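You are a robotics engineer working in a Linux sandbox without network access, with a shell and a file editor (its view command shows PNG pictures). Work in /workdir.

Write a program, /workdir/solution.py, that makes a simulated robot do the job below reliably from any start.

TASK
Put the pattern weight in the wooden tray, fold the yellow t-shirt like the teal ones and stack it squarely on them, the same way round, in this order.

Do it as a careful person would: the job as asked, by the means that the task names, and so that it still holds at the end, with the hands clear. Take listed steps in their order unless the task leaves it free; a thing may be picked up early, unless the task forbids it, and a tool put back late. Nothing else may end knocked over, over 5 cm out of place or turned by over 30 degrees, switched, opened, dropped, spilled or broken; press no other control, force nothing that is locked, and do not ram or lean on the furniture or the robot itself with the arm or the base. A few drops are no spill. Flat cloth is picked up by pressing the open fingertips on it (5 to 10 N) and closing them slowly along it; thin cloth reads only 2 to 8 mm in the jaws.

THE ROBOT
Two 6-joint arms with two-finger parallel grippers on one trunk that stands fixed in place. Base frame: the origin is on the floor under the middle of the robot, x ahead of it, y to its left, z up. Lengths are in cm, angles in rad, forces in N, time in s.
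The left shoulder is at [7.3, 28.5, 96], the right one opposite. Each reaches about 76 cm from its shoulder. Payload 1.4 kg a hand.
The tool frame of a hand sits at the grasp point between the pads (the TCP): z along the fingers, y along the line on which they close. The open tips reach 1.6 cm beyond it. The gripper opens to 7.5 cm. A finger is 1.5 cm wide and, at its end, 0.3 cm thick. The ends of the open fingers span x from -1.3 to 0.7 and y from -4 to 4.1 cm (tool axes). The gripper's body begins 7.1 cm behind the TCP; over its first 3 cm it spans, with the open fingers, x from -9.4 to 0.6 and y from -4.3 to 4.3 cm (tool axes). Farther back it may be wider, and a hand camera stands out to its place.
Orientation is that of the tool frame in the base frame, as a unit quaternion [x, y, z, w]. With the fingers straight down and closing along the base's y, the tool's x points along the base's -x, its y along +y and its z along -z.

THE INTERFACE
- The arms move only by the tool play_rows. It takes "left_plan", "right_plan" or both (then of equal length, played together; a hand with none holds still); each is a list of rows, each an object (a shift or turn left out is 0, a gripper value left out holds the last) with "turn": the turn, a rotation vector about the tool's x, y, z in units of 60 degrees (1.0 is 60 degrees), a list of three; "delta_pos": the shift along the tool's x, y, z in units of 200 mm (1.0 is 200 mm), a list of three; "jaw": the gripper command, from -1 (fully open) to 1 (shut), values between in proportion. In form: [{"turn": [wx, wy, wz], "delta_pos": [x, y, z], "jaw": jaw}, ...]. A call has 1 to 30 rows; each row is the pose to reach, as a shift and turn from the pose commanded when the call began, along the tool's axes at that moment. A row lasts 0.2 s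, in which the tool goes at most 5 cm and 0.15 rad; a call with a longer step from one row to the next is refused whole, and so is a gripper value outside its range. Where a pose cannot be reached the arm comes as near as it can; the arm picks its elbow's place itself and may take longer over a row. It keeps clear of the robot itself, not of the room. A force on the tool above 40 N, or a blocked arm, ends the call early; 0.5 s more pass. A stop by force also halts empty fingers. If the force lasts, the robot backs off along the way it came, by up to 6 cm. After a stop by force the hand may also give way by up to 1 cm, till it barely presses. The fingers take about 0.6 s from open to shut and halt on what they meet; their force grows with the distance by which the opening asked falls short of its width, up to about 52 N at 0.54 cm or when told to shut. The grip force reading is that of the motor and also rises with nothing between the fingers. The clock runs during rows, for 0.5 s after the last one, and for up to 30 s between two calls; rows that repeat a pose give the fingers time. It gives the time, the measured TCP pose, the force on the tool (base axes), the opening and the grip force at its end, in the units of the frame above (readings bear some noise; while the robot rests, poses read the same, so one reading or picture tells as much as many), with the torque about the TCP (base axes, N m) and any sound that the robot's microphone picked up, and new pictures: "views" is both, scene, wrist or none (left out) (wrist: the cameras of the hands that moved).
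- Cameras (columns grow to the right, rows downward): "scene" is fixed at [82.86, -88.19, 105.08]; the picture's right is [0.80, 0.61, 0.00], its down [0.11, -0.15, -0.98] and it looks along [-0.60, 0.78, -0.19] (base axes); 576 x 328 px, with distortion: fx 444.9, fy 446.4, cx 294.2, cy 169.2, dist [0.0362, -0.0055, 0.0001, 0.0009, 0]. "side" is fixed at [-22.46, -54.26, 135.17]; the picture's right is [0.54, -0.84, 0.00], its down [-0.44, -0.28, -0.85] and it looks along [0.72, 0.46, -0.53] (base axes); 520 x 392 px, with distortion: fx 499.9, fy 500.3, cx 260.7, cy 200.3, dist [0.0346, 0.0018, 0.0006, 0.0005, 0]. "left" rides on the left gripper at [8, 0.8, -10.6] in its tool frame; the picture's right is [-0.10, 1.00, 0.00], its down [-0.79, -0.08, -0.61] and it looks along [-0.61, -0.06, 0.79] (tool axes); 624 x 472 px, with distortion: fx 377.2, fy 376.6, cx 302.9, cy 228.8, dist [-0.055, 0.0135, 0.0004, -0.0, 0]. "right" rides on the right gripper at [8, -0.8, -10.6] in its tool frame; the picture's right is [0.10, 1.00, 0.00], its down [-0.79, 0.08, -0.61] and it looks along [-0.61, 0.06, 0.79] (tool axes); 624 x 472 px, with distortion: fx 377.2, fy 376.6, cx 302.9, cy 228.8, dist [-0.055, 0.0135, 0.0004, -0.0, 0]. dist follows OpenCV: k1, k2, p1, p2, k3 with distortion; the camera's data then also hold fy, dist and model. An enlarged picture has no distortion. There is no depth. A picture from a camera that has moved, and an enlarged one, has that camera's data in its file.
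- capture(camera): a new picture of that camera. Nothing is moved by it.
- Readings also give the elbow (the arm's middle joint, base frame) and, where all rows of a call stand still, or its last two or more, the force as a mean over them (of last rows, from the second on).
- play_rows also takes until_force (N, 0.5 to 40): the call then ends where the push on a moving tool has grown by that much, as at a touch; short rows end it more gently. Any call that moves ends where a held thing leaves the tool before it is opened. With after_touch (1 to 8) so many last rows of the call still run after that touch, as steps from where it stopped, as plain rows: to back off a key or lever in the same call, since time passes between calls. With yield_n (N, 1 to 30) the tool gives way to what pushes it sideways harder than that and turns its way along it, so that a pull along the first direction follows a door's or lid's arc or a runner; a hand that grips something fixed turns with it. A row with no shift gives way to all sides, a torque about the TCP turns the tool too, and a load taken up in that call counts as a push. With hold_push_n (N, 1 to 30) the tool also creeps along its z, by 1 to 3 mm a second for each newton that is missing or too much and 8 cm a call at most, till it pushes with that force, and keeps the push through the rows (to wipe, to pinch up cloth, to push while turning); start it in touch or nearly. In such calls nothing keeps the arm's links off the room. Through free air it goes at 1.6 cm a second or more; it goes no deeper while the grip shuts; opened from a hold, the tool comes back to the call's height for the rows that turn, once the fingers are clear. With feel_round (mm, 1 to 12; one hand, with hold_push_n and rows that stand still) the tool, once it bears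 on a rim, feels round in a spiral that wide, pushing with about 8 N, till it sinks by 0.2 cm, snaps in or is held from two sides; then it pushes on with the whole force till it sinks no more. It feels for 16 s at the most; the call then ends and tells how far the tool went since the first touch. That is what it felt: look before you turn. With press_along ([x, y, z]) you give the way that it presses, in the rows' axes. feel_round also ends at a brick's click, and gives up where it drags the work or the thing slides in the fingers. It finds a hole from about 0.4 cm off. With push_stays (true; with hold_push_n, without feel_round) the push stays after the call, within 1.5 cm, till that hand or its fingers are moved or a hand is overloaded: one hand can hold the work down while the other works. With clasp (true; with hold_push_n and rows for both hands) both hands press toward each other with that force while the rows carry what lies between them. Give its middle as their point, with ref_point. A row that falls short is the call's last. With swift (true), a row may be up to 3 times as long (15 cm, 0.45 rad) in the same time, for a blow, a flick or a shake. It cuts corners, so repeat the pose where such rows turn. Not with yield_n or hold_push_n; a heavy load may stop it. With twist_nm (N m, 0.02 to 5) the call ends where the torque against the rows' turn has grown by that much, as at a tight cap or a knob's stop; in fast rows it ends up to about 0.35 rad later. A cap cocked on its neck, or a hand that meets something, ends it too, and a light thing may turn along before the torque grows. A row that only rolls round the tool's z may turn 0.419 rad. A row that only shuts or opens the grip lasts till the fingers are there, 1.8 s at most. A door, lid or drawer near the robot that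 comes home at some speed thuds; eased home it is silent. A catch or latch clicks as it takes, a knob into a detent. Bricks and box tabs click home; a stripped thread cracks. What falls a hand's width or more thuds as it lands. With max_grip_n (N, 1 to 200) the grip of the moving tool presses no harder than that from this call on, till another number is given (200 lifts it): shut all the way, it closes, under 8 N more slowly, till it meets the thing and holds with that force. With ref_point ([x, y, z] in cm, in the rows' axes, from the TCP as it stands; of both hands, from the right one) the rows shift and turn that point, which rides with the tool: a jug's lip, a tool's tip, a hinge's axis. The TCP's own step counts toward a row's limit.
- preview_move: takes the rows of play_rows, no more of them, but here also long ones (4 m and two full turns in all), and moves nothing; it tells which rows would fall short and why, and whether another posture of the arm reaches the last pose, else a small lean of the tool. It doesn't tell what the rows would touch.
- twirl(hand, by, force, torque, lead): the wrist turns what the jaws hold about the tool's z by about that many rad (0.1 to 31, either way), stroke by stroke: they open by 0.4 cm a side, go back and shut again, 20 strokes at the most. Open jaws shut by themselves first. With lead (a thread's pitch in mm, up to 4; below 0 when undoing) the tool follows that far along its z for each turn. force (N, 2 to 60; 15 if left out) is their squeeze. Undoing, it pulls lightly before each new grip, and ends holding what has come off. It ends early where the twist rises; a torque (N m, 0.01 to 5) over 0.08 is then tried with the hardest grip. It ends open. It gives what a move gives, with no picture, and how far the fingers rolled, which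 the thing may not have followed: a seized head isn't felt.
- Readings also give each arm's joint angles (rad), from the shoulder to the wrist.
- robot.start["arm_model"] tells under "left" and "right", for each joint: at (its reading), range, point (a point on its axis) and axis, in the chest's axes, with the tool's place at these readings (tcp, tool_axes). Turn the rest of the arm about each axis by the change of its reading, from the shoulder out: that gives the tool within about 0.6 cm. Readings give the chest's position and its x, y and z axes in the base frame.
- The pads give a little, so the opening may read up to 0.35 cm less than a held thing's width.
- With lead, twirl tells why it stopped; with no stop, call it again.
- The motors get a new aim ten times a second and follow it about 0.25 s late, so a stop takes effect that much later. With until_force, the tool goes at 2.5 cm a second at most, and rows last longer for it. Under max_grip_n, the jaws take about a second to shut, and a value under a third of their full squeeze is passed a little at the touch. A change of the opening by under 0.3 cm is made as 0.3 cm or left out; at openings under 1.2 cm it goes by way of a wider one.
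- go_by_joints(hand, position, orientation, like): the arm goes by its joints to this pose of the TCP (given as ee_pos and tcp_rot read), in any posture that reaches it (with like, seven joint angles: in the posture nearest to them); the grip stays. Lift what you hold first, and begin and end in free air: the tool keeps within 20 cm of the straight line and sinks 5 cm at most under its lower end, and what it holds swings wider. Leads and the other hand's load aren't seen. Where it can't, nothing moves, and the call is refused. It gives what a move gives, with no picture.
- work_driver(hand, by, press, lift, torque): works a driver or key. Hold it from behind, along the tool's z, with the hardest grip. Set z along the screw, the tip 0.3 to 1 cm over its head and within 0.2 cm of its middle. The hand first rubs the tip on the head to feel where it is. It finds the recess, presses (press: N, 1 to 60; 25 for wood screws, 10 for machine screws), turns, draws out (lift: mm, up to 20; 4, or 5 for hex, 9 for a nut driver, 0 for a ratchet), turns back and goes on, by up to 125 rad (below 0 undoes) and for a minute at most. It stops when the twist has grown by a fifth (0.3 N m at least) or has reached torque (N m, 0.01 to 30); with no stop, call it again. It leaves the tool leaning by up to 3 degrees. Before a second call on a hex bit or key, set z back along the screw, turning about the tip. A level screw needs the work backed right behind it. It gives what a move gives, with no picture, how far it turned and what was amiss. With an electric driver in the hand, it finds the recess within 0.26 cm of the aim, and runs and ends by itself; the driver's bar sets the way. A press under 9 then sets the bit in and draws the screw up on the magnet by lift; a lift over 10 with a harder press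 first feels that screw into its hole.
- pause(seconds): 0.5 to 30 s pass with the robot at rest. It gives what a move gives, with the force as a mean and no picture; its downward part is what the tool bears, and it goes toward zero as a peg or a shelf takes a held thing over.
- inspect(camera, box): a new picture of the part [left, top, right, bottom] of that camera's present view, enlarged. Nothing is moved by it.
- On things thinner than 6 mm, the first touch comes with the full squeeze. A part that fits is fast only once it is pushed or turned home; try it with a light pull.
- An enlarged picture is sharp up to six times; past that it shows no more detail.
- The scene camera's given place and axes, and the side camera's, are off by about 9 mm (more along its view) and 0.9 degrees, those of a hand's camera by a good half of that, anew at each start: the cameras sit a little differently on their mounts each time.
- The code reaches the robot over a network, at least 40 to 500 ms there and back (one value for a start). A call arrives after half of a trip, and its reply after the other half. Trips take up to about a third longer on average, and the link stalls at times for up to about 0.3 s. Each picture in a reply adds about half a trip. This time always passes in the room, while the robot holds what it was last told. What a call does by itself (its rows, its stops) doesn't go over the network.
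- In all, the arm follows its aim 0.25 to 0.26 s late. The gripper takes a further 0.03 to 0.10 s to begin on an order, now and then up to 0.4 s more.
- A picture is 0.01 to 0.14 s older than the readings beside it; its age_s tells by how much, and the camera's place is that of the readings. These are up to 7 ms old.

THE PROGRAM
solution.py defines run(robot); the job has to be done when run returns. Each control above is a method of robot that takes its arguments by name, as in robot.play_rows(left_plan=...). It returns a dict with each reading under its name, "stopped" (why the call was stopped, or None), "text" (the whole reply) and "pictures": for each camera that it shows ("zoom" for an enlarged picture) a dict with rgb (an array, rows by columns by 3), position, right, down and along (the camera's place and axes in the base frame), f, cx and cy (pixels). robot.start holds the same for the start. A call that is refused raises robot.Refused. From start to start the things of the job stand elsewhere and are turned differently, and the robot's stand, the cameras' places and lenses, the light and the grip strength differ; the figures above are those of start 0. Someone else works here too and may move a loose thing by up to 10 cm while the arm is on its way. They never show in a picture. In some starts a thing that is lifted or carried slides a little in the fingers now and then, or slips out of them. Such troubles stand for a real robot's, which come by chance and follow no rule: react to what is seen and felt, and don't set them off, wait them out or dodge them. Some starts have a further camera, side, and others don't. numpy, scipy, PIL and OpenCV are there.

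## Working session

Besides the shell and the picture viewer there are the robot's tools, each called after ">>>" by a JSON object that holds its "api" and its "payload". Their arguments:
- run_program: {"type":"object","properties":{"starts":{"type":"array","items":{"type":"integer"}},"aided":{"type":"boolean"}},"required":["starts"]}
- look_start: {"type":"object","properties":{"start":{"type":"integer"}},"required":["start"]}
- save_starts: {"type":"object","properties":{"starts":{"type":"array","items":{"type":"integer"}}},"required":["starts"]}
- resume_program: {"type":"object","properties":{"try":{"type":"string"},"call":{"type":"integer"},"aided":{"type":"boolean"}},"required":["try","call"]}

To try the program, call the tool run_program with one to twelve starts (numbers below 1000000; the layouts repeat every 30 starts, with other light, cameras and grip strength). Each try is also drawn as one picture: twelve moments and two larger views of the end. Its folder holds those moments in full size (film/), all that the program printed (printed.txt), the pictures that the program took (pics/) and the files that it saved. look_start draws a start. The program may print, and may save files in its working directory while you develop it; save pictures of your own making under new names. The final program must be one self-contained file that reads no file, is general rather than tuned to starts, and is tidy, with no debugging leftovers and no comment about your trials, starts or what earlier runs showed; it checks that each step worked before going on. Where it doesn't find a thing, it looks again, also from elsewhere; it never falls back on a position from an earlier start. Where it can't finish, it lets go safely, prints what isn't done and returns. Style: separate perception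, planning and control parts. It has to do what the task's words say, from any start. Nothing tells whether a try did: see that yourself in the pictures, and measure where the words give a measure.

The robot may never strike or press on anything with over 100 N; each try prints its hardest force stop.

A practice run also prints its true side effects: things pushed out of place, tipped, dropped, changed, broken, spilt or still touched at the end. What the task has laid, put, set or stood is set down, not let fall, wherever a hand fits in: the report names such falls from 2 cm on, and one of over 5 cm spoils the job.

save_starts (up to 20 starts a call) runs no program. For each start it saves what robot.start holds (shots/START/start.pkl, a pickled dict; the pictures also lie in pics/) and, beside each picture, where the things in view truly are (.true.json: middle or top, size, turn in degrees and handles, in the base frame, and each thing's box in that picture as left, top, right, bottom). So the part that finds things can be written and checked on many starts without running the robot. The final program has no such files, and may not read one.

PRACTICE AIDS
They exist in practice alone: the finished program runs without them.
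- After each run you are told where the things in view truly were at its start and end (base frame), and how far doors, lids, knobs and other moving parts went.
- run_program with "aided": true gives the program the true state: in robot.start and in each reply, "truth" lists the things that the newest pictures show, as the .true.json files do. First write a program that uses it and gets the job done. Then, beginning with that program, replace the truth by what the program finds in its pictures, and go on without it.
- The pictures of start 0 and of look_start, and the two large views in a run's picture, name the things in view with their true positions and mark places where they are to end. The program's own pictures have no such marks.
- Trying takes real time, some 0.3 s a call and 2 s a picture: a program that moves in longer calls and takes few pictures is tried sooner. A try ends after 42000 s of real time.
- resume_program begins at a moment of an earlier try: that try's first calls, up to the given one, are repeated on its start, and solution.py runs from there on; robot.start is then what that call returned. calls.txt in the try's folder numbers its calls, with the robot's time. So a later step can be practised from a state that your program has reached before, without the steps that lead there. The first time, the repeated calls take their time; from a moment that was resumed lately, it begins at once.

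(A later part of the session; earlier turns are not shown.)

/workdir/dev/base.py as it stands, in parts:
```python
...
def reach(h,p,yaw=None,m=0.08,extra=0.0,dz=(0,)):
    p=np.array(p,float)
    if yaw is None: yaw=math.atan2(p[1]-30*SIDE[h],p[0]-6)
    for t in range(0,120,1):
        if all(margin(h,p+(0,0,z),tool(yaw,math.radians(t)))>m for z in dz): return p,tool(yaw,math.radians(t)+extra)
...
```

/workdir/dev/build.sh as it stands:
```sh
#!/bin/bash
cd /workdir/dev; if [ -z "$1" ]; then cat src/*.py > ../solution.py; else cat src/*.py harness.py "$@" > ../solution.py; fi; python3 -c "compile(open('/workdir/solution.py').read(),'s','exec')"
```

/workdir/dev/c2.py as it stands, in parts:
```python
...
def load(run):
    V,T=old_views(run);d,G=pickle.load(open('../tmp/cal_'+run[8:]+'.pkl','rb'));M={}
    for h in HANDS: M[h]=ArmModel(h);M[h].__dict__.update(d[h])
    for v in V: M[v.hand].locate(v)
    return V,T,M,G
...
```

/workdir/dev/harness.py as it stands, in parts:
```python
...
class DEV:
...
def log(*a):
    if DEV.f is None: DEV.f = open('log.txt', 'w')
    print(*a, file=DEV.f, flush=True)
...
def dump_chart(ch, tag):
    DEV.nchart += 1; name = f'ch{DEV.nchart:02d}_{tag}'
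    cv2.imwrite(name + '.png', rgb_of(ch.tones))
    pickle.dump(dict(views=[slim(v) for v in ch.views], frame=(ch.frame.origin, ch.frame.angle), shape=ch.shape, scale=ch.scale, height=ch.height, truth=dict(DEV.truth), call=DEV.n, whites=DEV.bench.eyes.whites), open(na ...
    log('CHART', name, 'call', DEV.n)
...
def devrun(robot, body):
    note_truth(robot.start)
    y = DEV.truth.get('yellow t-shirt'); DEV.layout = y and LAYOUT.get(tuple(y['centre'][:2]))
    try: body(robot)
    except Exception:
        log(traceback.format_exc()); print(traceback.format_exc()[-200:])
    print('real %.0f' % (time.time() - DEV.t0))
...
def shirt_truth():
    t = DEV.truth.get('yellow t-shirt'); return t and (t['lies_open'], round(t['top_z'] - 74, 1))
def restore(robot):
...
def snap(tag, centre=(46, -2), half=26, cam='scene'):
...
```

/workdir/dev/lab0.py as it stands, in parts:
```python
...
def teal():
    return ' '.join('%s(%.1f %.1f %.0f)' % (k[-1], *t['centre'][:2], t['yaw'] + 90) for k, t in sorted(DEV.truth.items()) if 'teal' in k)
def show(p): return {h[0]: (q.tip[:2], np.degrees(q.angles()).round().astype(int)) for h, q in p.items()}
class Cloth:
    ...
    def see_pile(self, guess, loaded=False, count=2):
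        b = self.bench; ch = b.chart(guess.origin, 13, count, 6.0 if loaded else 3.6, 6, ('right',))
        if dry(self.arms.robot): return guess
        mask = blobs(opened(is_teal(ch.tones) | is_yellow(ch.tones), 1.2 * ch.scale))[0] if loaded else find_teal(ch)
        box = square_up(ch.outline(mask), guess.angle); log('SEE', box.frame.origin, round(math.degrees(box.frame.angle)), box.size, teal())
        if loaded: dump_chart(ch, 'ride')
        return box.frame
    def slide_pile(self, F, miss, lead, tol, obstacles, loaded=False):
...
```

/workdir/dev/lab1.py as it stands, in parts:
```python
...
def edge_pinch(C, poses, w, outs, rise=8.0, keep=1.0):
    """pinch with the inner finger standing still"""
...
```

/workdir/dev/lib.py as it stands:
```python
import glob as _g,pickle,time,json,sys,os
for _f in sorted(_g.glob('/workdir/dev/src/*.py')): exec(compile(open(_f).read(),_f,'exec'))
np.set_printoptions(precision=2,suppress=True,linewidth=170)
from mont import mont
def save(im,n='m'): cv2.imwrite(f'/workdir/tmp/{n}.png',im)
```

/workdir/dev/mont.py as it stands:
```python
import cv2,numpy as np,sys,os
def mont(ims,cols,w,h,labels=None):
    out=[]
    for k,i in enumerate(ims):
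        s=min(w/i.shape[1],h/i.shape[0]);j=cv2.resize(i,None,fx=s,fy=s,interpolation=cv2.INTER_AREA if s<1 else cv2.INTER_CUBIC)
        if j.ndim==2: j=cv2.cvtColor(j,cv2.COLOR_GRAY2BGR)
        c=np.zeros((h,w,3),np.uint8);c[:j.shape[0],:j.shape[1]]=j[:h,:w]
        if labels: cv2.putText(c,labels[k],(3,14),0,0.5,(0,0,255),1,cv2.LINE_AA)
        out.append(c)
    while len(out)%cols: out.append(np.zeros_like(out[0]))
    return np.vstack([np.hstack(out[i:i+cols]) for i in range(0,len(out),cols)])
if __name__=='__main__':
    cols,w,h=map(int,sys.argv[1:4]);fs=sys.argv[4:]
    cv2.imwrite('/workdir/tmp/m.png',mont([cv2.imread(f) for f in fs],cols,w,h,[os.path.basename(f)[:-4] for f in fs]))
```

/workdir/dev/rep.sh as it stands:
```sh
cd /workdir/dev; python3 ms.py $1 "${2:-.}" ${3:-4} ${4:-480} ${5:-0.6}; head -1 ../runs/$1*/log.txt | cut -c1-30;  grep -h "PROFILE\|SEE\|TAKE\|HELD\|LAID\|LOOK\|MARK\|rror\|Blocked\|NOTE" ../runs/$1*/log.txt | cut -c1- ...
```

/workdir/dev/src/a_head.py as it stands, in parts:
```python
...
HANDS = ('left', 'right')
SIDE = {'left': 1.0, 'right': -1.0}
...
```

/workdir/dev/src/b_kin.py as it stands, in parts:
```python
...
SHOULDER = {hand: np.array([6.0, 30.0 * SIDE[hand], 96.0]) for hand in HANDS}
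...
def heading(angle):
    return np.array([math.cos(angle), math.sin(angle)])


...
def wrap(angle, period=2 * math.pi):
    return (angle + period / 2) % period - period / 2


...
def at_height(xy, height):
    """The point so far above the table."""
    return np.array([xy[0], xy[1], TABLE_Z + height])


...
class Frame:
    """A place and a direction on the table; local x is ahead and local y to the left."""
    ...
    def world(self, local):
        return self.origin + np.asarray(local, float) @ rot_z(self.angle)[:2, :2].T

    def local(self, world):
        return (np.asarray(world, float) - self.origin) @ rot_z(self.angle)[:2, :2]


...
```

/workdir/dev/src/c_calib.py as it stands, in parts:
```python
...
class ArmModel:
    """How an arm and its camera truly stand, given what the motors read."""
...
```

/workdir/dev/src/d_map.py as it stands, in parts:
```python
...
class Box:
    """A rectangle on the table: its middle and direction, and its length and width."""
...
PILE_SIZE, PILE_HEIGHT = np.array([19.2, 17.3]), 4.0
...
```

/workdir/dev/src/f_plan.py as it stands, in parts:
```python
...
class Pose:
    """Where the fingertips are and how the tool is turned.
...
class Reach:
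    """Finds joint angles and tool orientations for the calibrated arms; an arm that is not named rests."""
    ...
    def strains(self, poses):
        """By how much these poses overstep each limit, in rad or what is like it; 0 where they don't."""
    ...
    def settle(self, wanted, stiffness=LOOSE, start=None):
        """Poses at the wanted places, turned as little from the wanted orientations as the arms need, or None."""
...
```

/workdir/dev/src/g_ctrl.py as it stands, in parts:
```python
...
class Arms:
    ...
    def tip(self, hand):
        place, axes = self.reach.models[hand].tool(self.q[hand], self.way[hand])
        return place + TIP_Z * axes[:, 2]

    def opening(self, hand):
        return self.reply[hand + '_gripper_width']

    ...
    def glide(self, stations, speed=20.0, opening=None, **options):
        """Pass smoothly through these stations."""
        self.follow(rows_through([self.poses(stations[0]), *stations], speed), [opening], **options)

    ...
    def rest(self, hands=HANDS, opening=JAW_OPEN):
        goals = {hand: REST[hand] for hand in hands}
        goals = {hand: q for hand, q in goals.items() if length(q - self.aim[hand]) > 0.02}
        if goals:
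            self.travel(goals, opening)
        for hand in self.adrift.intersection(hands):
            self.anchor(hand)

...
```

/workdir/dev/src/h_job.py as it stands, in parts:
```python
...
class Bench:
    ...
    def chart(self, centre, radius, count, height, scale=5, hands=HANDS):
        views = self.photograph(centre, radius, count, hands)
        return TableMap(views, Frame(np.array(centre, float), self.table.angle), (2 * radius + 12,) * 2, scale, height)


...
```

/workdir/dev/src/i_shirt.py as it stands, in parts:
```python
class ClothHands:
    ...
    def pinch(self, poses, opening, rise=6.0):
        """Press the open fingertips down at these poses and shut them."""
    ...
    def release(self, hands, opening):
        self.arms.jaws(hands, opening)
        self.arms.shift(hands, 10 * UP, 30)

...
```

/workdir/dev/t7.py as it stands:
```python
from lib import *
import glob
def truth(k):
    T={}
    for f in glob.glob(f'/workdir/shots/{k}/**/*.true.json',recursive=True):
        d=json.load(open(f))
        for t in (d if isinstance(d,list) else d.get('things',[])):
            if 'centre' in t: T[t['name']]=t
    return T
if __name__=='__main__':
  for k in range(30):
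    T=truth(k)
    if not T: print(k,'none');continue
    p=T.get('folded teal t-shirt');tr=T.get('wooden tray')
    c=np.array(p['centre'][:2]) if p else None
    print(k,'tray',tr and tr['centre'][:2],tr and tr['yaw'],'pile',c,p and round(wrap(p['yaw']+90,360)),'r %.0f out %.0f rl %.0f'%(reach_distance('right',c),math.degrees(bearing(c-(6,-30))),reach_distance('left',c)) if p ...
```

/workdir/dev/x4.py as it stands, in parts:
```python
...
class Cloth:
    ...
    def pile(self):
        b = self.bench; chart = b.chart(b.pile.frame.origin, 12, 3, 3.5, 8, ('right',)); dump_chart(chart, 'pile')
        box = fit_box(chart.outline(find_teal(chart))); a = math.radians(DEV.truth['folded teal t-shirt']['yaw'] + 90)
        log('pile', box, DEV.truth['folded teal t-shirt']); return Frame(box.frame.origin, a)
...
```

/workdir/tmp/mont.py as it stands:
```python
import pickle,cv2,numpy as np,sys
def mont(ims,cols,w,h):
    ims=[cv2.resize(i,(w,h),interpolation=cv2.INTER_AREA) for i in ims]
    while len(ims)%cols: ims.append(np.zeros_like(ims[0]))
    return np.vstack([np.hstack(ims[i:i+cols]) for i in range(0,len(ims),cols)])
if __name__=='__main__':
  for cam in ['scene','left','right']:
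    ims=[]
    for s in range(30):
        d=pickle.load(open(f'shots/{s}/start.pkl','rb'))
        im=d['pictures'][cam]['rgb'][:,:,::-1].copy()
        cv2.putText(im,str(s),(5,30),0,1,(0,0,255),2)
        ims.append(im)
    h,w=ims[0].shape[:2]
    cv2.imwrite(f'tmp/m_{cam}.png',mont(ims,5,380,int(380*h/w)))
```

```bash
cd /workdir/dev; ls ../runs | tail -8; tail -3 ../runs/023*/calls.txt | cut -c1-200; grep -h "PROFILE\|LOOK\|MARK\|site" ../runs/023*/log.txt | cut -c1-250; python3 t7.py 2>&1 | cut -c1-150 | head -32; cat ms.py
```

```text
017_start6
017_start7
018_start25
019_start25
020_start25
021_start25
022_start25
023_start25
211 499.3 s play_rows
212 503.1 s play_rows
213 505.3 s play_rows
site Frame(origin=array([25., -3.]), angle=np.float64(0.0))
LOOK strip (0.5, 4.0) -147 area 564 score 0 Frame(origin=array([62. , -0.7]), angle=3.3336)
LOOK half (0.26, 5.1) -40 area 278 score 0 Frame(origin=array([62. , -0.7]), angle=3.3336)
PROFILE -2.8 16.2 2:-8.6/7.6 6:-8.3/8.5 12:-8.2/9.2      
MARK 18
0 tray [50.0, 12.5] -90.0 pile [ 55.9 -61.5] -29 r 59 out -32 rl 104 []
1 tray [45.0, 17.5] -90.0 pile None None  []
2 tray [45.0, 17.5] -90.0 pile [ 41.9 -47.9] 17 r 40 out -27 rl 86 []
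3 tray [45.0, 17.5] -90.0 pile [ 42.9 -50.9] 31 r 42 out -30 rl 89 []
4 tray [15.9, 47.7] -45.0 pile None None  []
5 tray [55.0, 22.5] -90.0 pile [ 53.7 -52.1] 26 r 53 out -25 rl 95 []
6 tray [50.0, 32.5] -90.0 pile [ 51.4 -36.5] -39 r 46 out -8 rl 81 []
7 tray [35.0, 27.5] -90.0 pile [ 37.2 -48.8] 34 r 36 out -31 rl 85 []
8 tray [45.0, 12.5] -90.0 pile [ 56.4 -56.7] -9 r 57 out -28 rl 100 []
9 tray [35.0, 17.5] -90.0 pile [ 40.8 -58.7] 23 r 45 out -40 rl 95 []
10 tray [35.0, 27.5] -90.0 pile [ 38.1 -43.8] 14 r 35 out -23 rl 80 []
11 tray [50.0, 22.5] -90.0 pile [ 50.2 -43.4] -4 r 46 out -17 rl 86 []
12 tray [45.0, 17.5] -90.0 pile [ 51.2 -43.7] 34 r 47 out -17 rl 86 []
13 tray [55.0, 17.5] -90.0 pile [ 54.2 -43. ] 22 r 50 out -15 rl 87 []
14 tray [50.0, 22.5] -90.0 pile [ 49.1 -44.3] 27 r 45 out -18 rl 86 []
15 tray [45.0, 22.5] -90.0 pile [ 46.2 -52.5] 28 r 46 out -29 rl 92 []
16 tray [50.0, 27.5] -90.0 pile None None  []
17 tray [65.4, 1.8] -135.0 pile [ 27.6 -53.7] -9 r 32 out -48 rl 86 []
18 tray [50.0, 12.5] -90.0 pile None None  []
19 tray [40.0, 22.5] -90.0 pile [ 50.  -49.5] 2 r 48 out -24 rl 91 []
20 tray [35.0, 17.5] -90.0 pile [ 42.5 -55.1] -13 r 44 out -35 rl 93 []
21 tray [45.0, 27.5] -90.0 pile [ 47.7 -47.8] -7 r 45 out -23 rl 88 []
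22 tray [45.0, 17.5] -90.0 pile [ 48.7 -56. ] 36 r 50 out -31 rl 96 []
23 tray [15.9, 47.7] -45.0 pile None None  []
24 tray [40.0, 22.5] -90.0 pile [ 46.2 -50.2] 20 r 45 out -27 rl 90 []
25 tray [45.0, 22.5] -90.0 pile None None  []
26 tray [50.0, 22.5] -90.0 pile [ 54.7 -51.6] 10 r 53 out -24 rl 95 []
27 tray [55.0, 37.5] -90.0 pile [ 57.2 -31.6] -28 r 51 out -2 rl 80 []
28 tray [50.0, 12.5] -90.0 pile [ 48.2 -56.7] 9 r 50 out -32 rl 96 []
29 tray [50.0, 17.5] -90.0 pile [ 44.1 -54.6] 10 r 45 out -33 rl 93 []
# python3 ms.py RUNDIRGLOB regex cols width : montage of snaps and charts in the order taken
from mont import *
import glob,re
pat,cols,w=sys.argv[2],int(sys.argv[3]),int(sys.argv[4]);ims=[];lab=[]
for d in [x for g in sys.argv[1].split(',') for x in sorted(glob.glob(f'../runs/{g}*'))]:
    for f in sorted(glob.glob(d+'/sn*.png'))+sorted(glob.glob(d+'/ch*.png')):
        n=os.path.basename(f)[:-4]
        if re.search(pat,n):
            i=cv2.imread(f)
            if n[:2]=='ch': c=i.shape[0]//10;i=i[c:-c,c:-c]
            ims.append(i);lab.append(os.path.basename(d).replace('_start','.')+' '+n)
h=int(w*float(sys.argv[5])) if len(sys.argv)>5 else w
cv2.imwrite('/workdir/tmp/m.png',mont(ims,cols,w,h,lab));print(len(ims))
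```

```bash
cd /workdir/dev; cat > l2.py <<'EOF'
def body(robot):
    b = restore(robot); C = Cloth(b, {}); F = C.frame = Frame(np.array([62., -0.7]), 3.3336)
    G = Frame(F.world((16.2, 0.2)), wrap(F.angle - math.pi)); goal = Frame(G.world((-11.3, 0)), G.angle); log('NOTE', b.table, goal, b.pile)
    def miss(s):
        l = goal.local(s[..., :2])
        return np.maximum(np.abs(l[..., 0]) - 0.8, 0) + np.maximum(np.abs(l[..., 1]) - 0.8, 0) + np.maximum(np.abs(wrap(s[..., 2] - goal.angle)) * 15 - 1.2, 0)
    b.arms.rest(); C.home = C.see_pile(Frame(b.pile.frame.origin, wrap(b.pile.frame.angle, math.pi / 2)), count=3)
    P = C.slide_pile(C.home, miss, 0.0, 0.6, [b.tray, Box(Frame(G.world((11.5, 0)), G.angle), np.array([16., 12.]))])
    b.arms.rest(); snap('fetched', (46, -5), 24); log('MARK', P, C.home)
def run(robot): devrun(robot, body)
EOF
./build.sh st/017_25.py lab0.py lab1.py l2.py; grep -n "teal" ../runs/023*/printed.txt | head -3; python3 - <<'EOF'
import json,glob
for f in glob.glob('/workdir/shots/25/pics/*side*true.json')+glob.glob('/workdir/shots/25/pics/*scene*true.json'):
    t=json.load(open(f)); 
    for x in (t if isinstance(t,list) else t.get('things',[])):
        if 'teal' in x['name']: print(x['centre'],x['yaw'])
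EOF
```

```text
(no output)
```

>>> {"api": "resume_program", "payload": {"try": "023_start25", "call": 213, "aided": true}}

```text
start 25: the program ran to its end; ended at 668 s after 57 calls; force stops 0; side effects: ct pile was pushed out of place; picture: runs/024_start25/film.png
truly, at the start (base frame, cm): pattern weight middle [36.4, -32.6, 75.8], turned -33.0 degrees; wooden tray top [45.0, 22.5, 74.5], turned 90.0 degrees; yellow t-shirt middle [53.9, -4.4, 76.4], its own corners (two of the hem, then the upper outer ends) [[52.1, -2.3, 74.2], [47.7, 1.9, 74.3], [49.7, 2.9, 74.4], [59.7, -8.7, 74.1]], the middle of its top edge [54.0, 7.6, 74.2], 26% lying open; wooden tray middle [45.0, 22.5, 75.1], turned -90.0 degrees
truly, at the end (base frame, cm): pattern weight middle [44.5, 22.8, 76.3], turned 52.0 degrees; wooden tray top [45.0, 22.5, 74.5], turned 90.0 degrees; yellow t-shirt middle [55.5, -2.9, 75.7], its own corners (two of the hem, then the upper outer ends) [[62.8, -0.3, 75.6], [63.7, -5.2, 75.7], [56.3, -5.2, 74.8], [53.4, -0.8, 75.4]], the middle of its top edge [63.7, 0.0, 75.9], 26% lying open; wooden tray middle [45.0, 22.5, 75.1], turned -90.0 degrees; folded teal t-shirt middle [36.8, -7.2, 77.0], turned -79.0 degrees; folded teal t-shirt middle [37.1, -6.6, 75.0], turned -81.0 degrees
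real 356
```

```bash
cd /workdir/dev; ./rep.sh 024; grep -h "PLAN\|PUSH" ../runs/024*/log.txt | cut -c1-220; tail -1 ../runs/024*/calls.txt
```

```text
1
1 t508 +2.3 R167 body/restore/
NOTE Frame(origin=array([22.7,  0.2]), angle=np.float64(0.008726646259971648)) Frame(origin=array([35. , -6.1]), angle=0.192007346410207) Box(frame=Frame(origin=array([ 57. , -52.2]), angle=np.float64
SEE [ 56.4 -52.2] -1 [18.  16.5] t(57.0 -53.0 -1) 0(57.6 -52.5 -3)
SEE [ 56.8 -51.2] -4 [18.3 17. ] t(57.3 -52.1 -4) 0(57.7 -52.0 -5)
SEE [ 57.7 -46.4] -4 [18.2 16.9] t(58.2 -47.2 -5) 0(58.6 -47.1 -6)
SEE [ 57.9 -41.1] 3 [18.4 16.8] t(58.4 -41.6 2) 0(58.9 -41.4 1)
SEE [ 54.7 -31.5] 31 [18.3 17.8] t(55.6 -32.4 31) 0(55.6 -32.2 30)
SEE [ 51.4 -26.8] 47 [18.7 16.7] t(52.0 -27.3 47) 0(51.9 -27.8 45)
SEE [ 45.2 -22. ] 59 [18.5 16.7] t(45.9 -22.5 59) 0(45.7 -22.7 57)
SEE [ 39.  -15.3] 28 [18.5 17. ] t(40.1 -15.8 28) 0(40.1 -15.3 26)
SEE [35.8 -6.9] 11 [18.3 16.7] t(36.8 -7.2 11) 0(37.1 -6.6 9)
MARK Frame(origin=array([35.8, -6.9]), angle=np.float64(0.19910920622705625)) Frame(origin=array([ 56.4, -52.2]), angle=np.float64(-0.01395606556611817))
PLAN 61.734029239745354 [(1, -2.6, 1.5), (1, 1.3, 10.0), (1, 2.6, 8.0), (1, 0.0, 10.0), (1, 0.0, 10.0)]
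PUSH {'r': (array([ 53.7, -63.6]), array([ -4,  45, -22]))} {'r': (array([ 53., -59.]), array([ -5,  38, -28]))} w 0.0 expect [ 56.5 -50.7] -5
PLAN 62.30840417412753 [(1, 0.0, 6.0), (1, 2.6, 10.0), (1, 1.3, 10.0), (1, 1.3, 10.0), (1, -4.0, 10.0)]
PUSH {'r': (array([ 56. , -62.6]), array([ -7,  45, -23]))} {'r': (array([ 56.6, -53.8]), array([ -4,  37, -30]))} w 0.0 expect [ 57.2 -45.2] -4
PLAN 59.71627044832269 [(1, 1.3, 6.0), (1, 2.6, 10.0), (1, -1.3, 8.0), (1, -4.0, 3.0)]
PUSH {'r': (array([ 58.2, -58. ]), array([ -7,  43, -26]))} {'r': (array([ 59.7, -49. ]), array([  0,  38, -29]))} w 0.0 expect [ 57.8 -40.4] 4
PLAN 53.71696817295773 [(1, 2.6, 10.0), (1, 1.3, 6.0), (1, -2.6, 3.0), (1, 2.6, 10.0), (1, -4.0, 10.0)]
PUSH {'r': (array([ 61.2, -52.4]), array([  0,  45, -26]))} {'r': (array([ 61.8, -37.5]), array([ 19,  41, -28]))} w 0.0 expect [ 55.  -31.6] 32
PLAN 45.46006277267283 [(1, 2.6, 6.0), (1, 0.0, 10.0), (1, -1.3, 10.0), (1, -4.0, 6.0)]
PUSH {'r': (array([ 62.8, -40. ]), array([ 27,  45, -19]))} {'r': (array([ 59.1, -30.6]), array([ 39,  42, -25]))} w 0.0 expect [ 50.9 -26.9] 48
PLAN 42.28216529365804 [(1, 1.3, 8.0), (1, -2.6, 10.0), (1, -1.3, 10.0)]
PUSH {'r': (array([ 60.7, -33.6]), array([ 43,  45, -18]))} {'r': (array([ 53.1, -25.3]), array([ 57,  33, -26]))} w 0.0 expect [ 45. -22.] 59
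PLAN 34.278036451017925 [(1, -2.6, 10.0), (1, -1.3, 10.0)]
PUSH {'r': (array([ 53.7, -30.1]), array([ 57,  29, -21]))} {'r': (array([ 40.2, -23.8]), array([ 30,   0, -32]))} w 0.0 expect [ 38.2 -15. ] 31
PLAN 13.539762281580273 [(1, -1.3, 10.0)]
PUSH {'r': (array([ 43.2, -26.1]), array([ 28,   0, -32]))} {'r': (array([ 36.2, -14.7]), array([ 13,   0, -32]))} w 0.0 expect [35.5 -6. ] 14
270 668.2 s inspect
```

```bash
cd /workdir/dev; cat >> lab1.py <<'EOF'
def drag_on(C, G, pile, ys, inset, w, closing, high, edge=False, tag='drag', pz=0.8, end=-8.0):
    arms = C.arms
    if closing: want = {h: Pose(at_height(G.world((inset, y)), 0), G.angle, 0.0, 0.0) for h, y in ys.items()}
    else: want = {h: Pose(at_height(G.world((inset, y)), 0), G.angle - SIDE[h] * math.pi / 2, 0.3) for h, y in ys.items()}
    poses = C.reach.settle(want, np.array([4.0, 0.7, 8.0])); log('TAKE', show(poses))
    if edge: poses = edge_pinch(C, poses, w, {h: SIDE[h] * heading(G.angle + math.pi / 2) if closing else -heading(G.angle) for h in poses})
    else: C.H.pinch(poses, w, 9.0)
    log('HELD', [arms.opening(h) for h in poses]); cen = (G.world((-2, 0)), 24); snap(tag + '_pinch', *cen)
    ys = {h: G.local(p.tip[:2])[1] for h, p in poses.items()}
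    def at(B, u, z): return {h: Pose(at_height(B.world((u, ys[h])), z), p.yaw + wrap(B.angle - G.angle), p.tilt, p.lean) for h, p in poses.items()}
    arms.glide([at(G, inset - 0.3, 3), at(G, inset - 2, high)], 10, settle=1); snap(tag + '_up', *cen)
    arms.glide([at(pile, 0, high)], 10, settle=1); snap(tag + '_mid', *cen)
    arms.glide([at(pile, end + 2, high - 1), at(pile, end, PILE_HEIGHT + pz)], 10, settle=1); snap(tag + '_down', *cen)
    C.H.release(list(poses), 2.5); snap(tag + '_rel', *cen)
    dump_chart(C.bench.chart(pile.origin, 14, 3, 6.0, 8), 'laid'); t = DEV.truth['yellow t-shirt']; log('LAID', shirt_truth(), t['centre'], t['size'] if 'size' in t else '', t['corners'], teal())
EOF
cat > l3.py <<'EOF'
def body(robot):
    b = restore(robot); C = Cloth(b, {}); F = C.frame = Frame(np.array([62., -0.7]), 3.3336)
    G = Frame(F.world((16.2, 0.2)), wrap(F.angle - math.pi)); pile = Frame(np.array([36.5, -7.0]), 0.18)
    drag_on(C, G, pile, {'left': 6.6, 'right': -6.6}, 2.0, 3.5, True, 9.0)
def run(robot): devrun(robot, body)
EOF
./build.sh st/017_25.py lab0.py lab1.py l3.py
```

```text
(no output)
```

>>> {"api": "resume_program", "payload": {"try": "024_start25", "call": 268, "aided": true}}

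```text
start 25: the program ran to its end; ended at 705 s after 21 calls; force stops 0; side effects: ct pile was pushed out of place; picture: runs/025_start25/film.png
truly, at the start (base frame, cm): pattern weight middle [36.4, -32.6, 75.8], turned -33.0 degrees; wooden tray top [45.0, 22.5, 74.5], turned 90.0 degrees; yellow t-shirt middle [53.9, -4.4, 76.4], its own corners (two of the hem, then the upper outer ends) [[52.1, -2.3, 74.2], [47.7, 1.9, 74.3], [49.7, 2.9, 74.4], [59.7, -8.7, 74.1]], the middle of its top edge [54.0, 7.6, 74.2], 26% lying open; wooden tray middle [45.0, 22.5, 75.1], turned -90.0 degrees
truly, at the end (base frame, cm): pattern weight middle [44.5, 22.8, 76.3], turned 52.0 degrees; wooden tray top [45.0, 22.5, 74.5], turned 90.0 degrees; yellow t-shirt middle [36.2, -8.0, 79.6], its own corners (two of the hem, then the upper outer ends) [[44.7, -5.5, 79.5], [45.8, -10.7, 79.7], [36.9, -10.5, 78.6], [34.8, -5.7, 79.2]], the middle of its top edge [44.0, -5.9, 79.8], 28% lying open; folded teal t-shirt middle [36.4, -7.3, 77.0], turned -77.0 degrees; folded teal t-shirt middle [36.7, -6.6, 75.0], turned -79.0 degrees; wooden tray middle [45.0, 22.5, 75.1], turned -90.0 degrees
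real 373
```

```bash
cd /workdir/dev; ./rep.sh 025 . 3 600
```

```text
6
1 t670 +2.0 R166 body/restore/
TAKE {'l': (array([46.8,  2.9]), array([14, -5,  2])), 'r': (array([ 49.4, -10.1]), array([12, 25, -2]))}
HELD [0.67, 0.32]
LAID (0.28, 8.9) [36.2, -8.0, 79.6]  [[26.2, -1.9, 79.9], [32.9, -18.1, 78.5], [44.4, -16.3, 79.9], [44.3, 1.5, 78.9]] t(36.4 -7.3 13) 0(36.7 -6.6 11)
```

View /workdir/tmp/m.png

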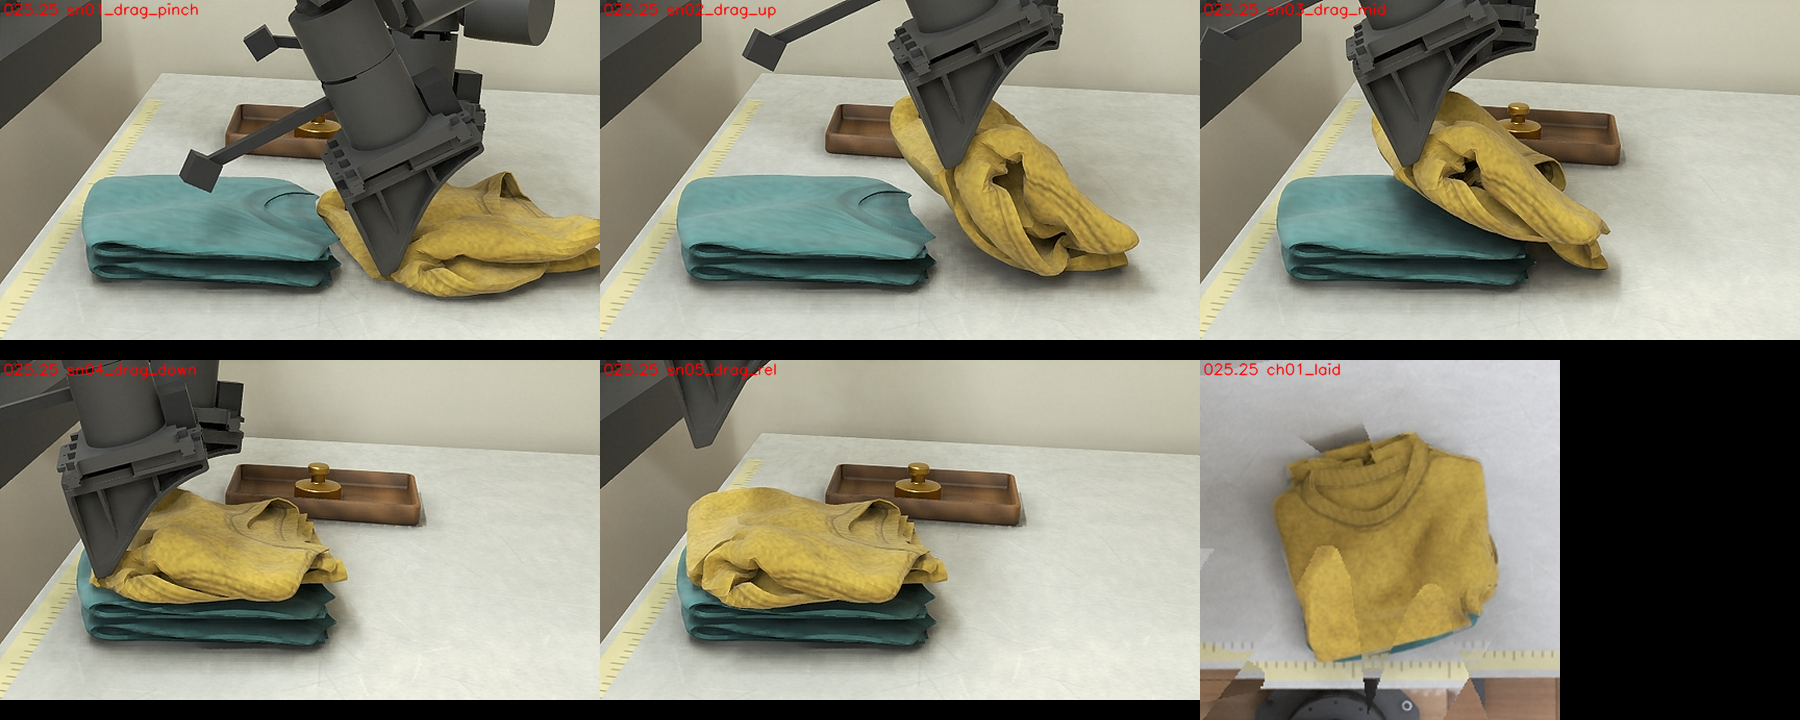

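```bash
cd /workdir/dev; sed -n '/^def body/,$p' x7.py; cat mt.py mm.py ld.py lib.py; for k in 6 7 10 11 14 15 16 19 21 24 25 26; do echo -n "$k: "; grep -h "^LOOK" ../runs/017_start$k/log.txt | awk '{printf "%s %s%s %s a%s s%s | ", $2,$3,$4,$5,$7,$9}' | cut -c1-330; echo; done
```

```text
def body(robot):
    k = int(os.environ.get('K', VAR.get(DEV.layout, 0)))
    P = {**dict(w=4.0, wf=3.0, lean=0.6, hin=1.5, sx=26.0, sy=9.5, over=3, v=25, ta=1.45, out=0.4, line=8.3, hy=6.0, pp='side', wp=4.0, pout=0.5, pover=2, pz=0.5), **PS[k]}
    print(k, *PS[k].values()); log(P)
    b = Bench(robot); b.survey()
    if not dry(robot): WeightStep(b).run()
    else: robot.weight = False
    C = Cloth(b, P); S = C.site; back = Frame(S.world((38.5, 0)), S.angle + math.pi)
    cloth = C.look('heap', b.cloth.middle, 15, 3)
    C.relay(C.two([cloth.inner_point(p, 1.2) for p in far_corners(cloth)]), True, 37.5, True, -1.0)
    C.paint(Frame(S.world((34, 0)), back.angle)); C.look('r0', S.world((16, 0)), angle=back.angle)
    C.relay(C.hem(), False, 37.3); C.paint(back); C.look('r1', angle=back.angle)
    if P['tw'] == 'hem':
        C.relay(C.twist(C.hem(), 37.3), False, 37.3, slack=0.3); C.look('r2', angle=back.angle)
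        C.relay(C.shoulders(), True, 34.2)
    else:
        C.relay(C.twist(C.shoulders(), 34.2), True, 34.2, slack=0.3)
    C.look('r3', angle=back.angle)
    if P.get('L3') or (not dry(robot) and shirt_truth()[0] < 0.78):
        C.relay(C.hem(), False, 37.3); C.look('r4', angle=back.angle)
        if not dry(robot) and shirt_truth()[0] < 0.82: C.relay(C.shoulders(), True, 34.2); C.look('r5', angle=back.angle)
    print(C.res); C.sides(); m = C.half()
    C.paint(Frame(m, S.angle), [(9.5, 9), (9.5, -9), (-9.5, -9), (-9.5, 9)])
    c = C.look('half', m, 14, 3, height=2.0); packet = square_up(c.outline, C.frame.angle + math.pi); log('packet', packet)
    t = DEV.truth['folded teal t-shirt']; b.arms.rest(); t0 = teal()
    home = C.home = C.see_pile(Frame(b.pile.frame.origin, wrap(math.radians(t['yaw'] + 90))), count=3)
    pile = C.slide_pile(home, laying_miss, 0.0, 1.0, [packet, b.tray])
    C.stack(packet, pile)
    ch = b.chart(pile.origin, 14, 4, 6.0, 8); dump_chart(ch, 'laid'); b.arms.rest()
    def miss(s): return np.linalg.norm(s[..., :2] - home.origin, axis=-1) + 12 * np.abs(wrap(s[..., 2] - home.angle))
    pile = C.slide_pile(pile, miss, 0.25, 2.2, [b.tray], True)
    dump_chart(b.chart(pile.origin, 14, 3, 6.0, 8, ('right',)), 'end'); b.arms.rest(); print(t0, '>', teal())
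def run(robot): devrun(robot, body)
# python3 mt.py RUN regex cols width [starts]: charts with true landmarks (hem red/blue, upper magenta/cyan, neck green)
from ld import *
import re
run,pat,cols,w=sys.argv[1],sys.argv[2],int(sys.argv[3]),int(sys.argv[4]);ks=sys.argv[5:];ims=[];lab=[]
for d in ([f'../runs/{run}_start{k}' for k in ks] or sorted(glob.glob(f'../runs/{run}_start*'),key=lambda s:int(s.split('start')[1]))):
    for f in sorted(glob.glob(d+'/ch*.pkl')):
        n=os.path.basename(f)[:-4]
        if not re.search(pat,n): continue
        D=pickle.load(open(f,'rb'));im=cv2.imread(f[:-4]+'.png');ch=TableMap.__new__(TableMap);ch.frame,ch.shape,ch.scale=Frame(*D['frame']),D['shape'],D['scale']
        k=w/im.shape[0]*1.16;im=cv2.resize(im,None,fx=k,fy=k,interpolation=cv2.INTER_CUBIC);t=D['truth'].get('yellow t-shirt',{});s=''
        if 'own_corners' in t:
            for p,c in zip(t['own_corners']+[t['neck']],((0,0,255),(255,0,0),(255,0,255),(255,255,0),(0,200,0))): cv2.circle(im,np.round(ch.cells(p[:2])[::-1]*k).astype(int).tolist(),5,c,2,cv2.LINE_AA)
            s=' %.2f'%t['lies_open']
        for P in D.get('marks',[]): cv2.drawMarker(im,np.round(ch.cells(P)[::-1]*k).astype(int).tolist(),(0,0,0),cv2.MARKER_TILTED_CROSS,9,2)
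        c=(im.shape[0]-w)//2;ims.append(im[c:c+w,c:c+w]);lab.append(d.split('start')[1]+' '+n[2:]+s)
cv2.imwrite('/workdir/tmp/m.png',mont(ims,cols,w,w,lab));print(len(ims))
from mont import *
import glob,re
run,pat,cols,w=sys.argv[1],sys.argv[2],int(sys.argv[3]),int(sys.argv[4]);ks=sys.argv[5:]
ims=[];lab=[]
for d in ([f'../runs/{run}_start{k}' for k in ks] or sorted(glob.glob(f'../runs/{run}_start*'),key=lambda s:int(s.split('start')[1]))):
    for f in sorted(glob.glob(d+'/ch*.png')):
        n=os.path.basename(f)[:-4]
        if re.search(pat,n): i=cv2.imread(f);c=i.shape[0]//14;ims.append(i[c:-c,c:-c]);lab.append(d.split('start')[1]+' '+n[2:])
cv2.imwrite('/workdir/tmp/m.png',mont(ims,cols,w,w,lab));print(len(ims))
from lib import *
import glob
def rgb_of(t):
    g=t[...,2];return np.clip(np.exp(np.stack([g-t[...,1],g,g+t[...,0]],-1))*190-8,0,255).astype(np.uint8)
def poly(im,ch,P,col,closed=True,k=1): cv2.polylines(im,[np.round(ch.cells(P)[:,::-1]*k).astype(np.int32)],closed,col,1,cv2.LINE_AA)
def unslim(s,whites=None):
    v=View.__new__(View);v.__dict__.update(s);v.rgb=cv2.imdecode(s['jpg'],1)
    if s['free'] is not None: v.free=np.unpackbits(s['free'])[:v.rgb.shape[0]*v.rgb.shape[1]].reshape(v.rgb.shape[:2])>0
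    if whites: v.tones=log_tones(v.rgb)-whites[v.hand]
    return v
def load_chart(f,scale=None,size=None,frame=None,height=None):
    d=pickle.load(open(f,'rb'));V=[unslim(s,d['whites']) for s in d['views']]
    size=size or np.array(d['shape'])/d['scale']
    return TableMap(V,frame or Frame(*d['frame']),size,scale or d['scale'],d['height'] if height is None else height),d['truth']
import glob as _g,pickle,time,json,sys,os
for _f in sorted(_g.glob('/workdir/dev/src/*.py')): exec(compile(open(_f).read(),_f,'exec'))
np.set_printoptions(precision=2,suppress=True,linewidth=170)
from mont import mont
def save(im,n='m'): cv2.imwrite(f'/workdir/tmp/{n}.png',im)
6: heap (0.26,7.0) -19 a297 s0 | r0 (0.6,3.6) 279 a671 s32 | r1 (0.82,3.9) 526 a959 s62 | twist (0.35,5.1) 126 a432 s0 | 

7: 
10: heap (0.26,7.0) -19 a289 s0 | r0 (0.59,4.7) 372 a687 s34 | r1 (0.85,3.7) 727 a995 s66 | r3 (0.7,3.5) -614 a812 s40 | r4 (0.77,3.3) -554 a900 s48 | r5 (0.86,2.9) -799 a999 s65 | s1 (0.59,3.4) -336 a687 s0 | strip (0.57,3.8) -244 a673 s0 | strip (0.58,3.3) -317 a681 s0 | half (0.33,5.4) 46 a370 s0 | 

11: heap (0.26,7.0) -20 a288 s0 | r0 (0.63,3.5) 470 a694 s38 | r1 (0.87,3.0) 638 a1006 s71 | 

14: heap (0.26,7.0) -19 a293 s0 | r0 (0.65,4.0) 377 a757 s29 | r1 (0.75,3.7) 459 a871 s44 | twist (0.42,6.9) 140 a491 s0 | r3 (0.47,6.2) -178 a545 s26 | r4 (0.5,5.0) -324 a568 s38 | r5 (0.58,5.5) -549 a667 s47 | s1 (0.56,4.8) -519 a643 s0 | strip (0.53,4.8) -426 a598 s0 | strip (0.48,5.1) -243 a546 s0 | half (0.37,7.9) 129 a414 s0 |

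15: heap (0.27,7.0) -19 a292 s0 | r0 (0.57,3.6) 249 a679 s32 | r1 (0.7,2.9) 293 a800 s59 | r2 (0.45,5.8) -182 a512 s30 | 

16: heap (0.26,7.0) -18 a290 s0 | r0 (0.58,3.6) 402 a621 s38 | r1 (0.86,3.6) 603 a993 s70 | r3 (0.63,4.0) -434 a731 s35 | r4 (0.71,2.7) -404 a821 s53 | r5 (0.68,3.3) -372 a785 s40 | s1 (0.66,3.5) -375 a758 s0 | strip (0.62,4.3) -292 a711 s0 | strip (0.63,3.8) -327 a725 s0 | half (0.3,5.4) -83 a332 s0 | 

19: heap (0.26,7.0) -20 a292 s0 | r0 (0.6,3.9) 336 a686 s33 | r1 (0.79,3.1) 592 a930 s59 | 

21: heap (0.26,7.0) -19 a292 s0 | r0 (0.62,4.6) 377 a709 s28 | r1 (0.55,4.2) 292 a636 s40 | 

24: heap (0.26,7.0) -19 a290 s0 | r0 (0.58,3.5) 232 a674 s24 | r1 (0.69,2.8) 264 a783 s57 | r2 (0.39,5.7) -115 a434 s31 | 

25: heap (0.26,7.0) -18 a292 s0 | r0 (0.67,3.8) 452 a786 s34 | r1 (0.78,3.3) 497 a909 s45 | twist (0.32,5.5) -47 a365 s0 | r3 (0.51,4.9) -348 a578 s33 | r4 (0.76,3.0) -418 a882 s64 | r5 (0.9,3.3) -806 a1041 s82 | s1 (0.67,5.3) -442 a774 s0 | strip (0.66,4.0) -420 a758 s0 | strip (0.52,4.3) -231 a601 s0 | half (0.29,5.1) -94 a314 s0 

26: heap (0.26,7.0) -19 a292 s0 | r0 (0.56,3.4) 468 a622 s37 | r1 (0.85,3.3) 631 a1000 s73 | r2 (0.46,5.2) -203 a527 s35 | 
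```

```bash
cd /workdir/dev; python3 mt.py 017 "heap|r0|r1" 9 220 6 10 11 14 15 16 19 21 24 25 26
```

```text
33
```

View /workdir/tmp/m.png

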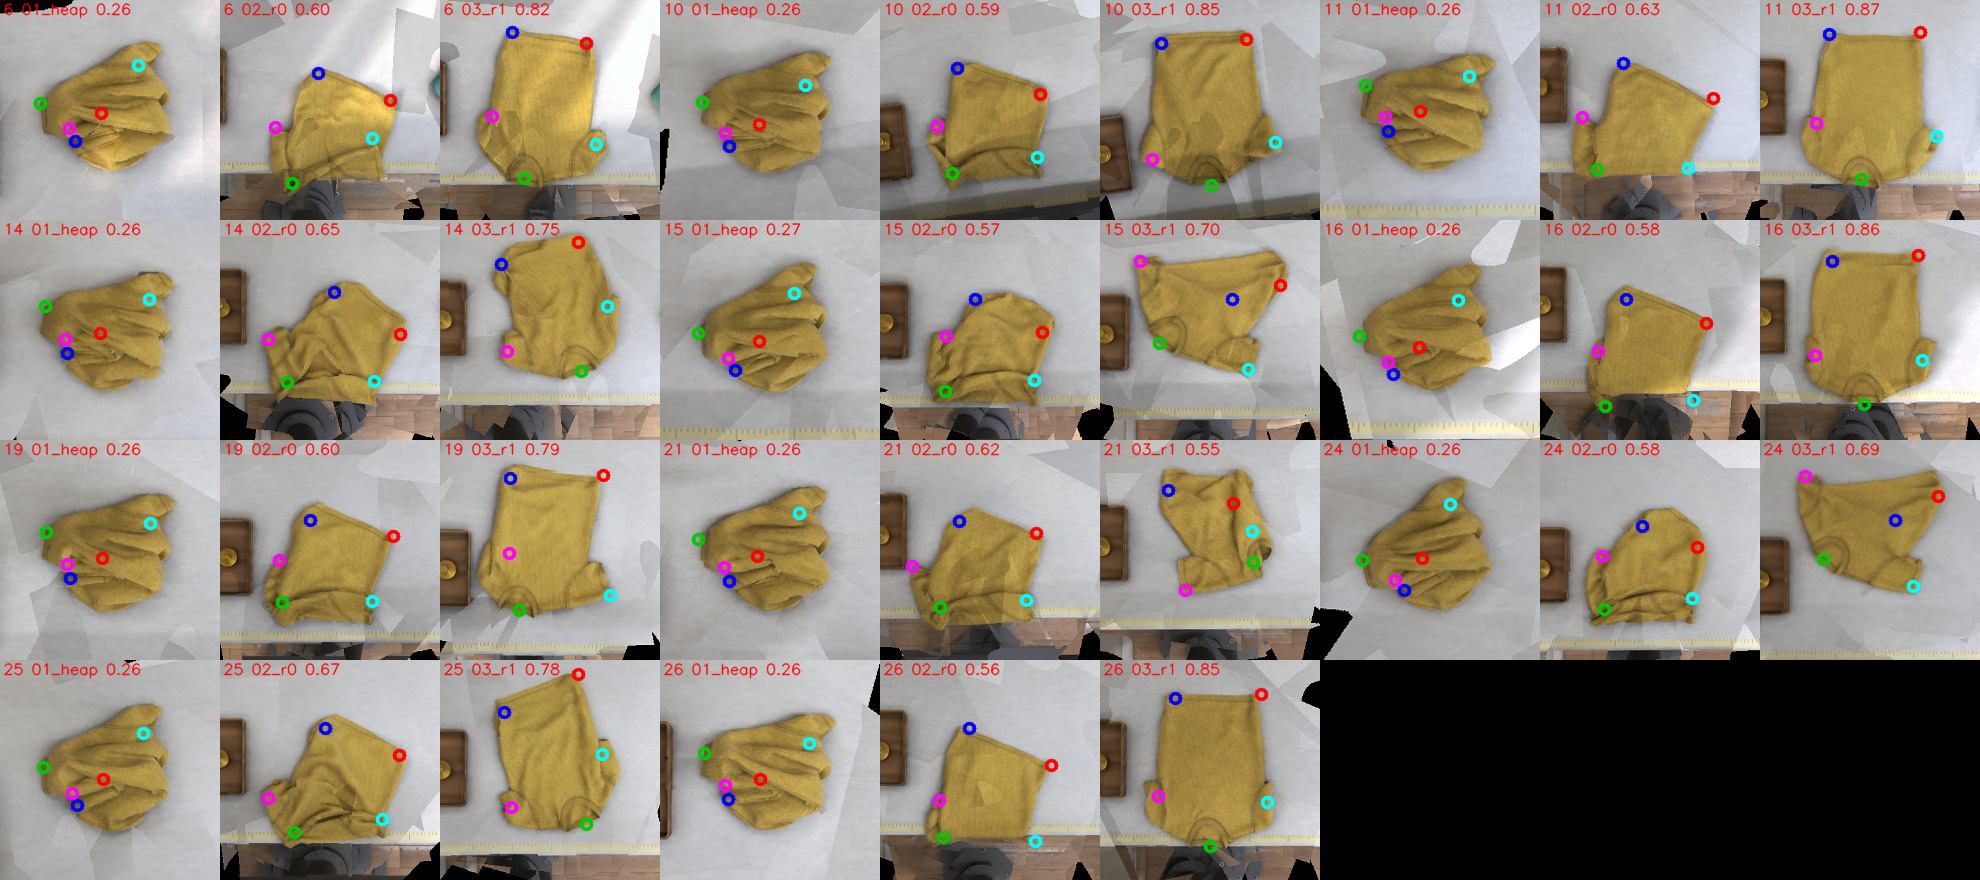

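```bash
cd /workdir/dev; cat > t11.py <<'EOF'
from lib import *
R=Reach({h:ArmModel(h) for h in HANDS})
def rmax(d,z,lean_ok=0.0,tmax=1.3):
    best=(0,0,0)
    for lean in np.arange(-lean_ok,lean_ok+1e-6,0.1):
      for tilt in np.arange(0,tmax,0.05):
        for r in np.arange(max(best[0],45),78,0.5):
            p=Pose(at_height(SHOULDER['left'][:2]+r*heading(-0.4),z),-0.4-d,tilt,lean)
            if not R.strains({'left':p}).any(): best=max(best,(r,round(tilt,2),round(lean,1)))
    return best
for d in (0,20,30,40,50,60,70,90):
    print(d,[tuple(map(float,rmax(math.radians(d),0,0,t))) for t in (0.5,0.75,0.95,1.3)],tuple(map(float,rmax(math.radians(d),3,0.6,0.9))))
EOF
python3 t11.py
```

```text
0 [(60.0, 0.45, 0.0), (66.0, 0.7, 0.0), (67.0, 0.75, 0.0), (67.0, 0.75, 0.0)] (69.0, 0.85, 0.1)
20 [(59.5, 0.45, 0.0), (65.0, 0.7, 0.0), (66.0, 0.75, 0.0), (66.0, 0.75, 0.0)] (70.0, 0.85, -0.3)
30 [(59.0, 0.45, 0.0), (64.0, 0.7, 0.0), (65.0, 0.75, 0.0), (65.0, 0.75, 0.0)] (71.0, 0.85, -0.5)
40 [(58.0, 0.45, 0.0), (62.5, 0.7, 0.0), (63.5, 0.75, 0.0), (63.5, 0.75, 0.0)] (72.0, 0.85, -0.6)
50 [(57.0, 0.45, 0.0), (61.0, 0.7, 0.0), (61.5, 0.75, 0.0), (61.5, 0.75, 0.0)] (72.0, 0.85, -0.6)
60 [(56.0, 0.45, 0.0), (58.5, 0.7, 0.0), (59.0, 0.75, 0.0), (59.0, 0.75, 0.0)] (72.0, 0.85, -0.6)
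70 [(55.0, 0.45, 0.0), (56.0, 0.7, 0.0), (56.5, 0.75, 0.0), (56.5, 0.75, 0.0)] (71.0, 0.85, -0.6)
90 [(52.5, 0.4, 0.0), (52.5, 0.4, 0.0), (52.5, 0.4, 0.0), (52.5, 0.4, 0.0)] (67.5, 0.7, -0.6)
```

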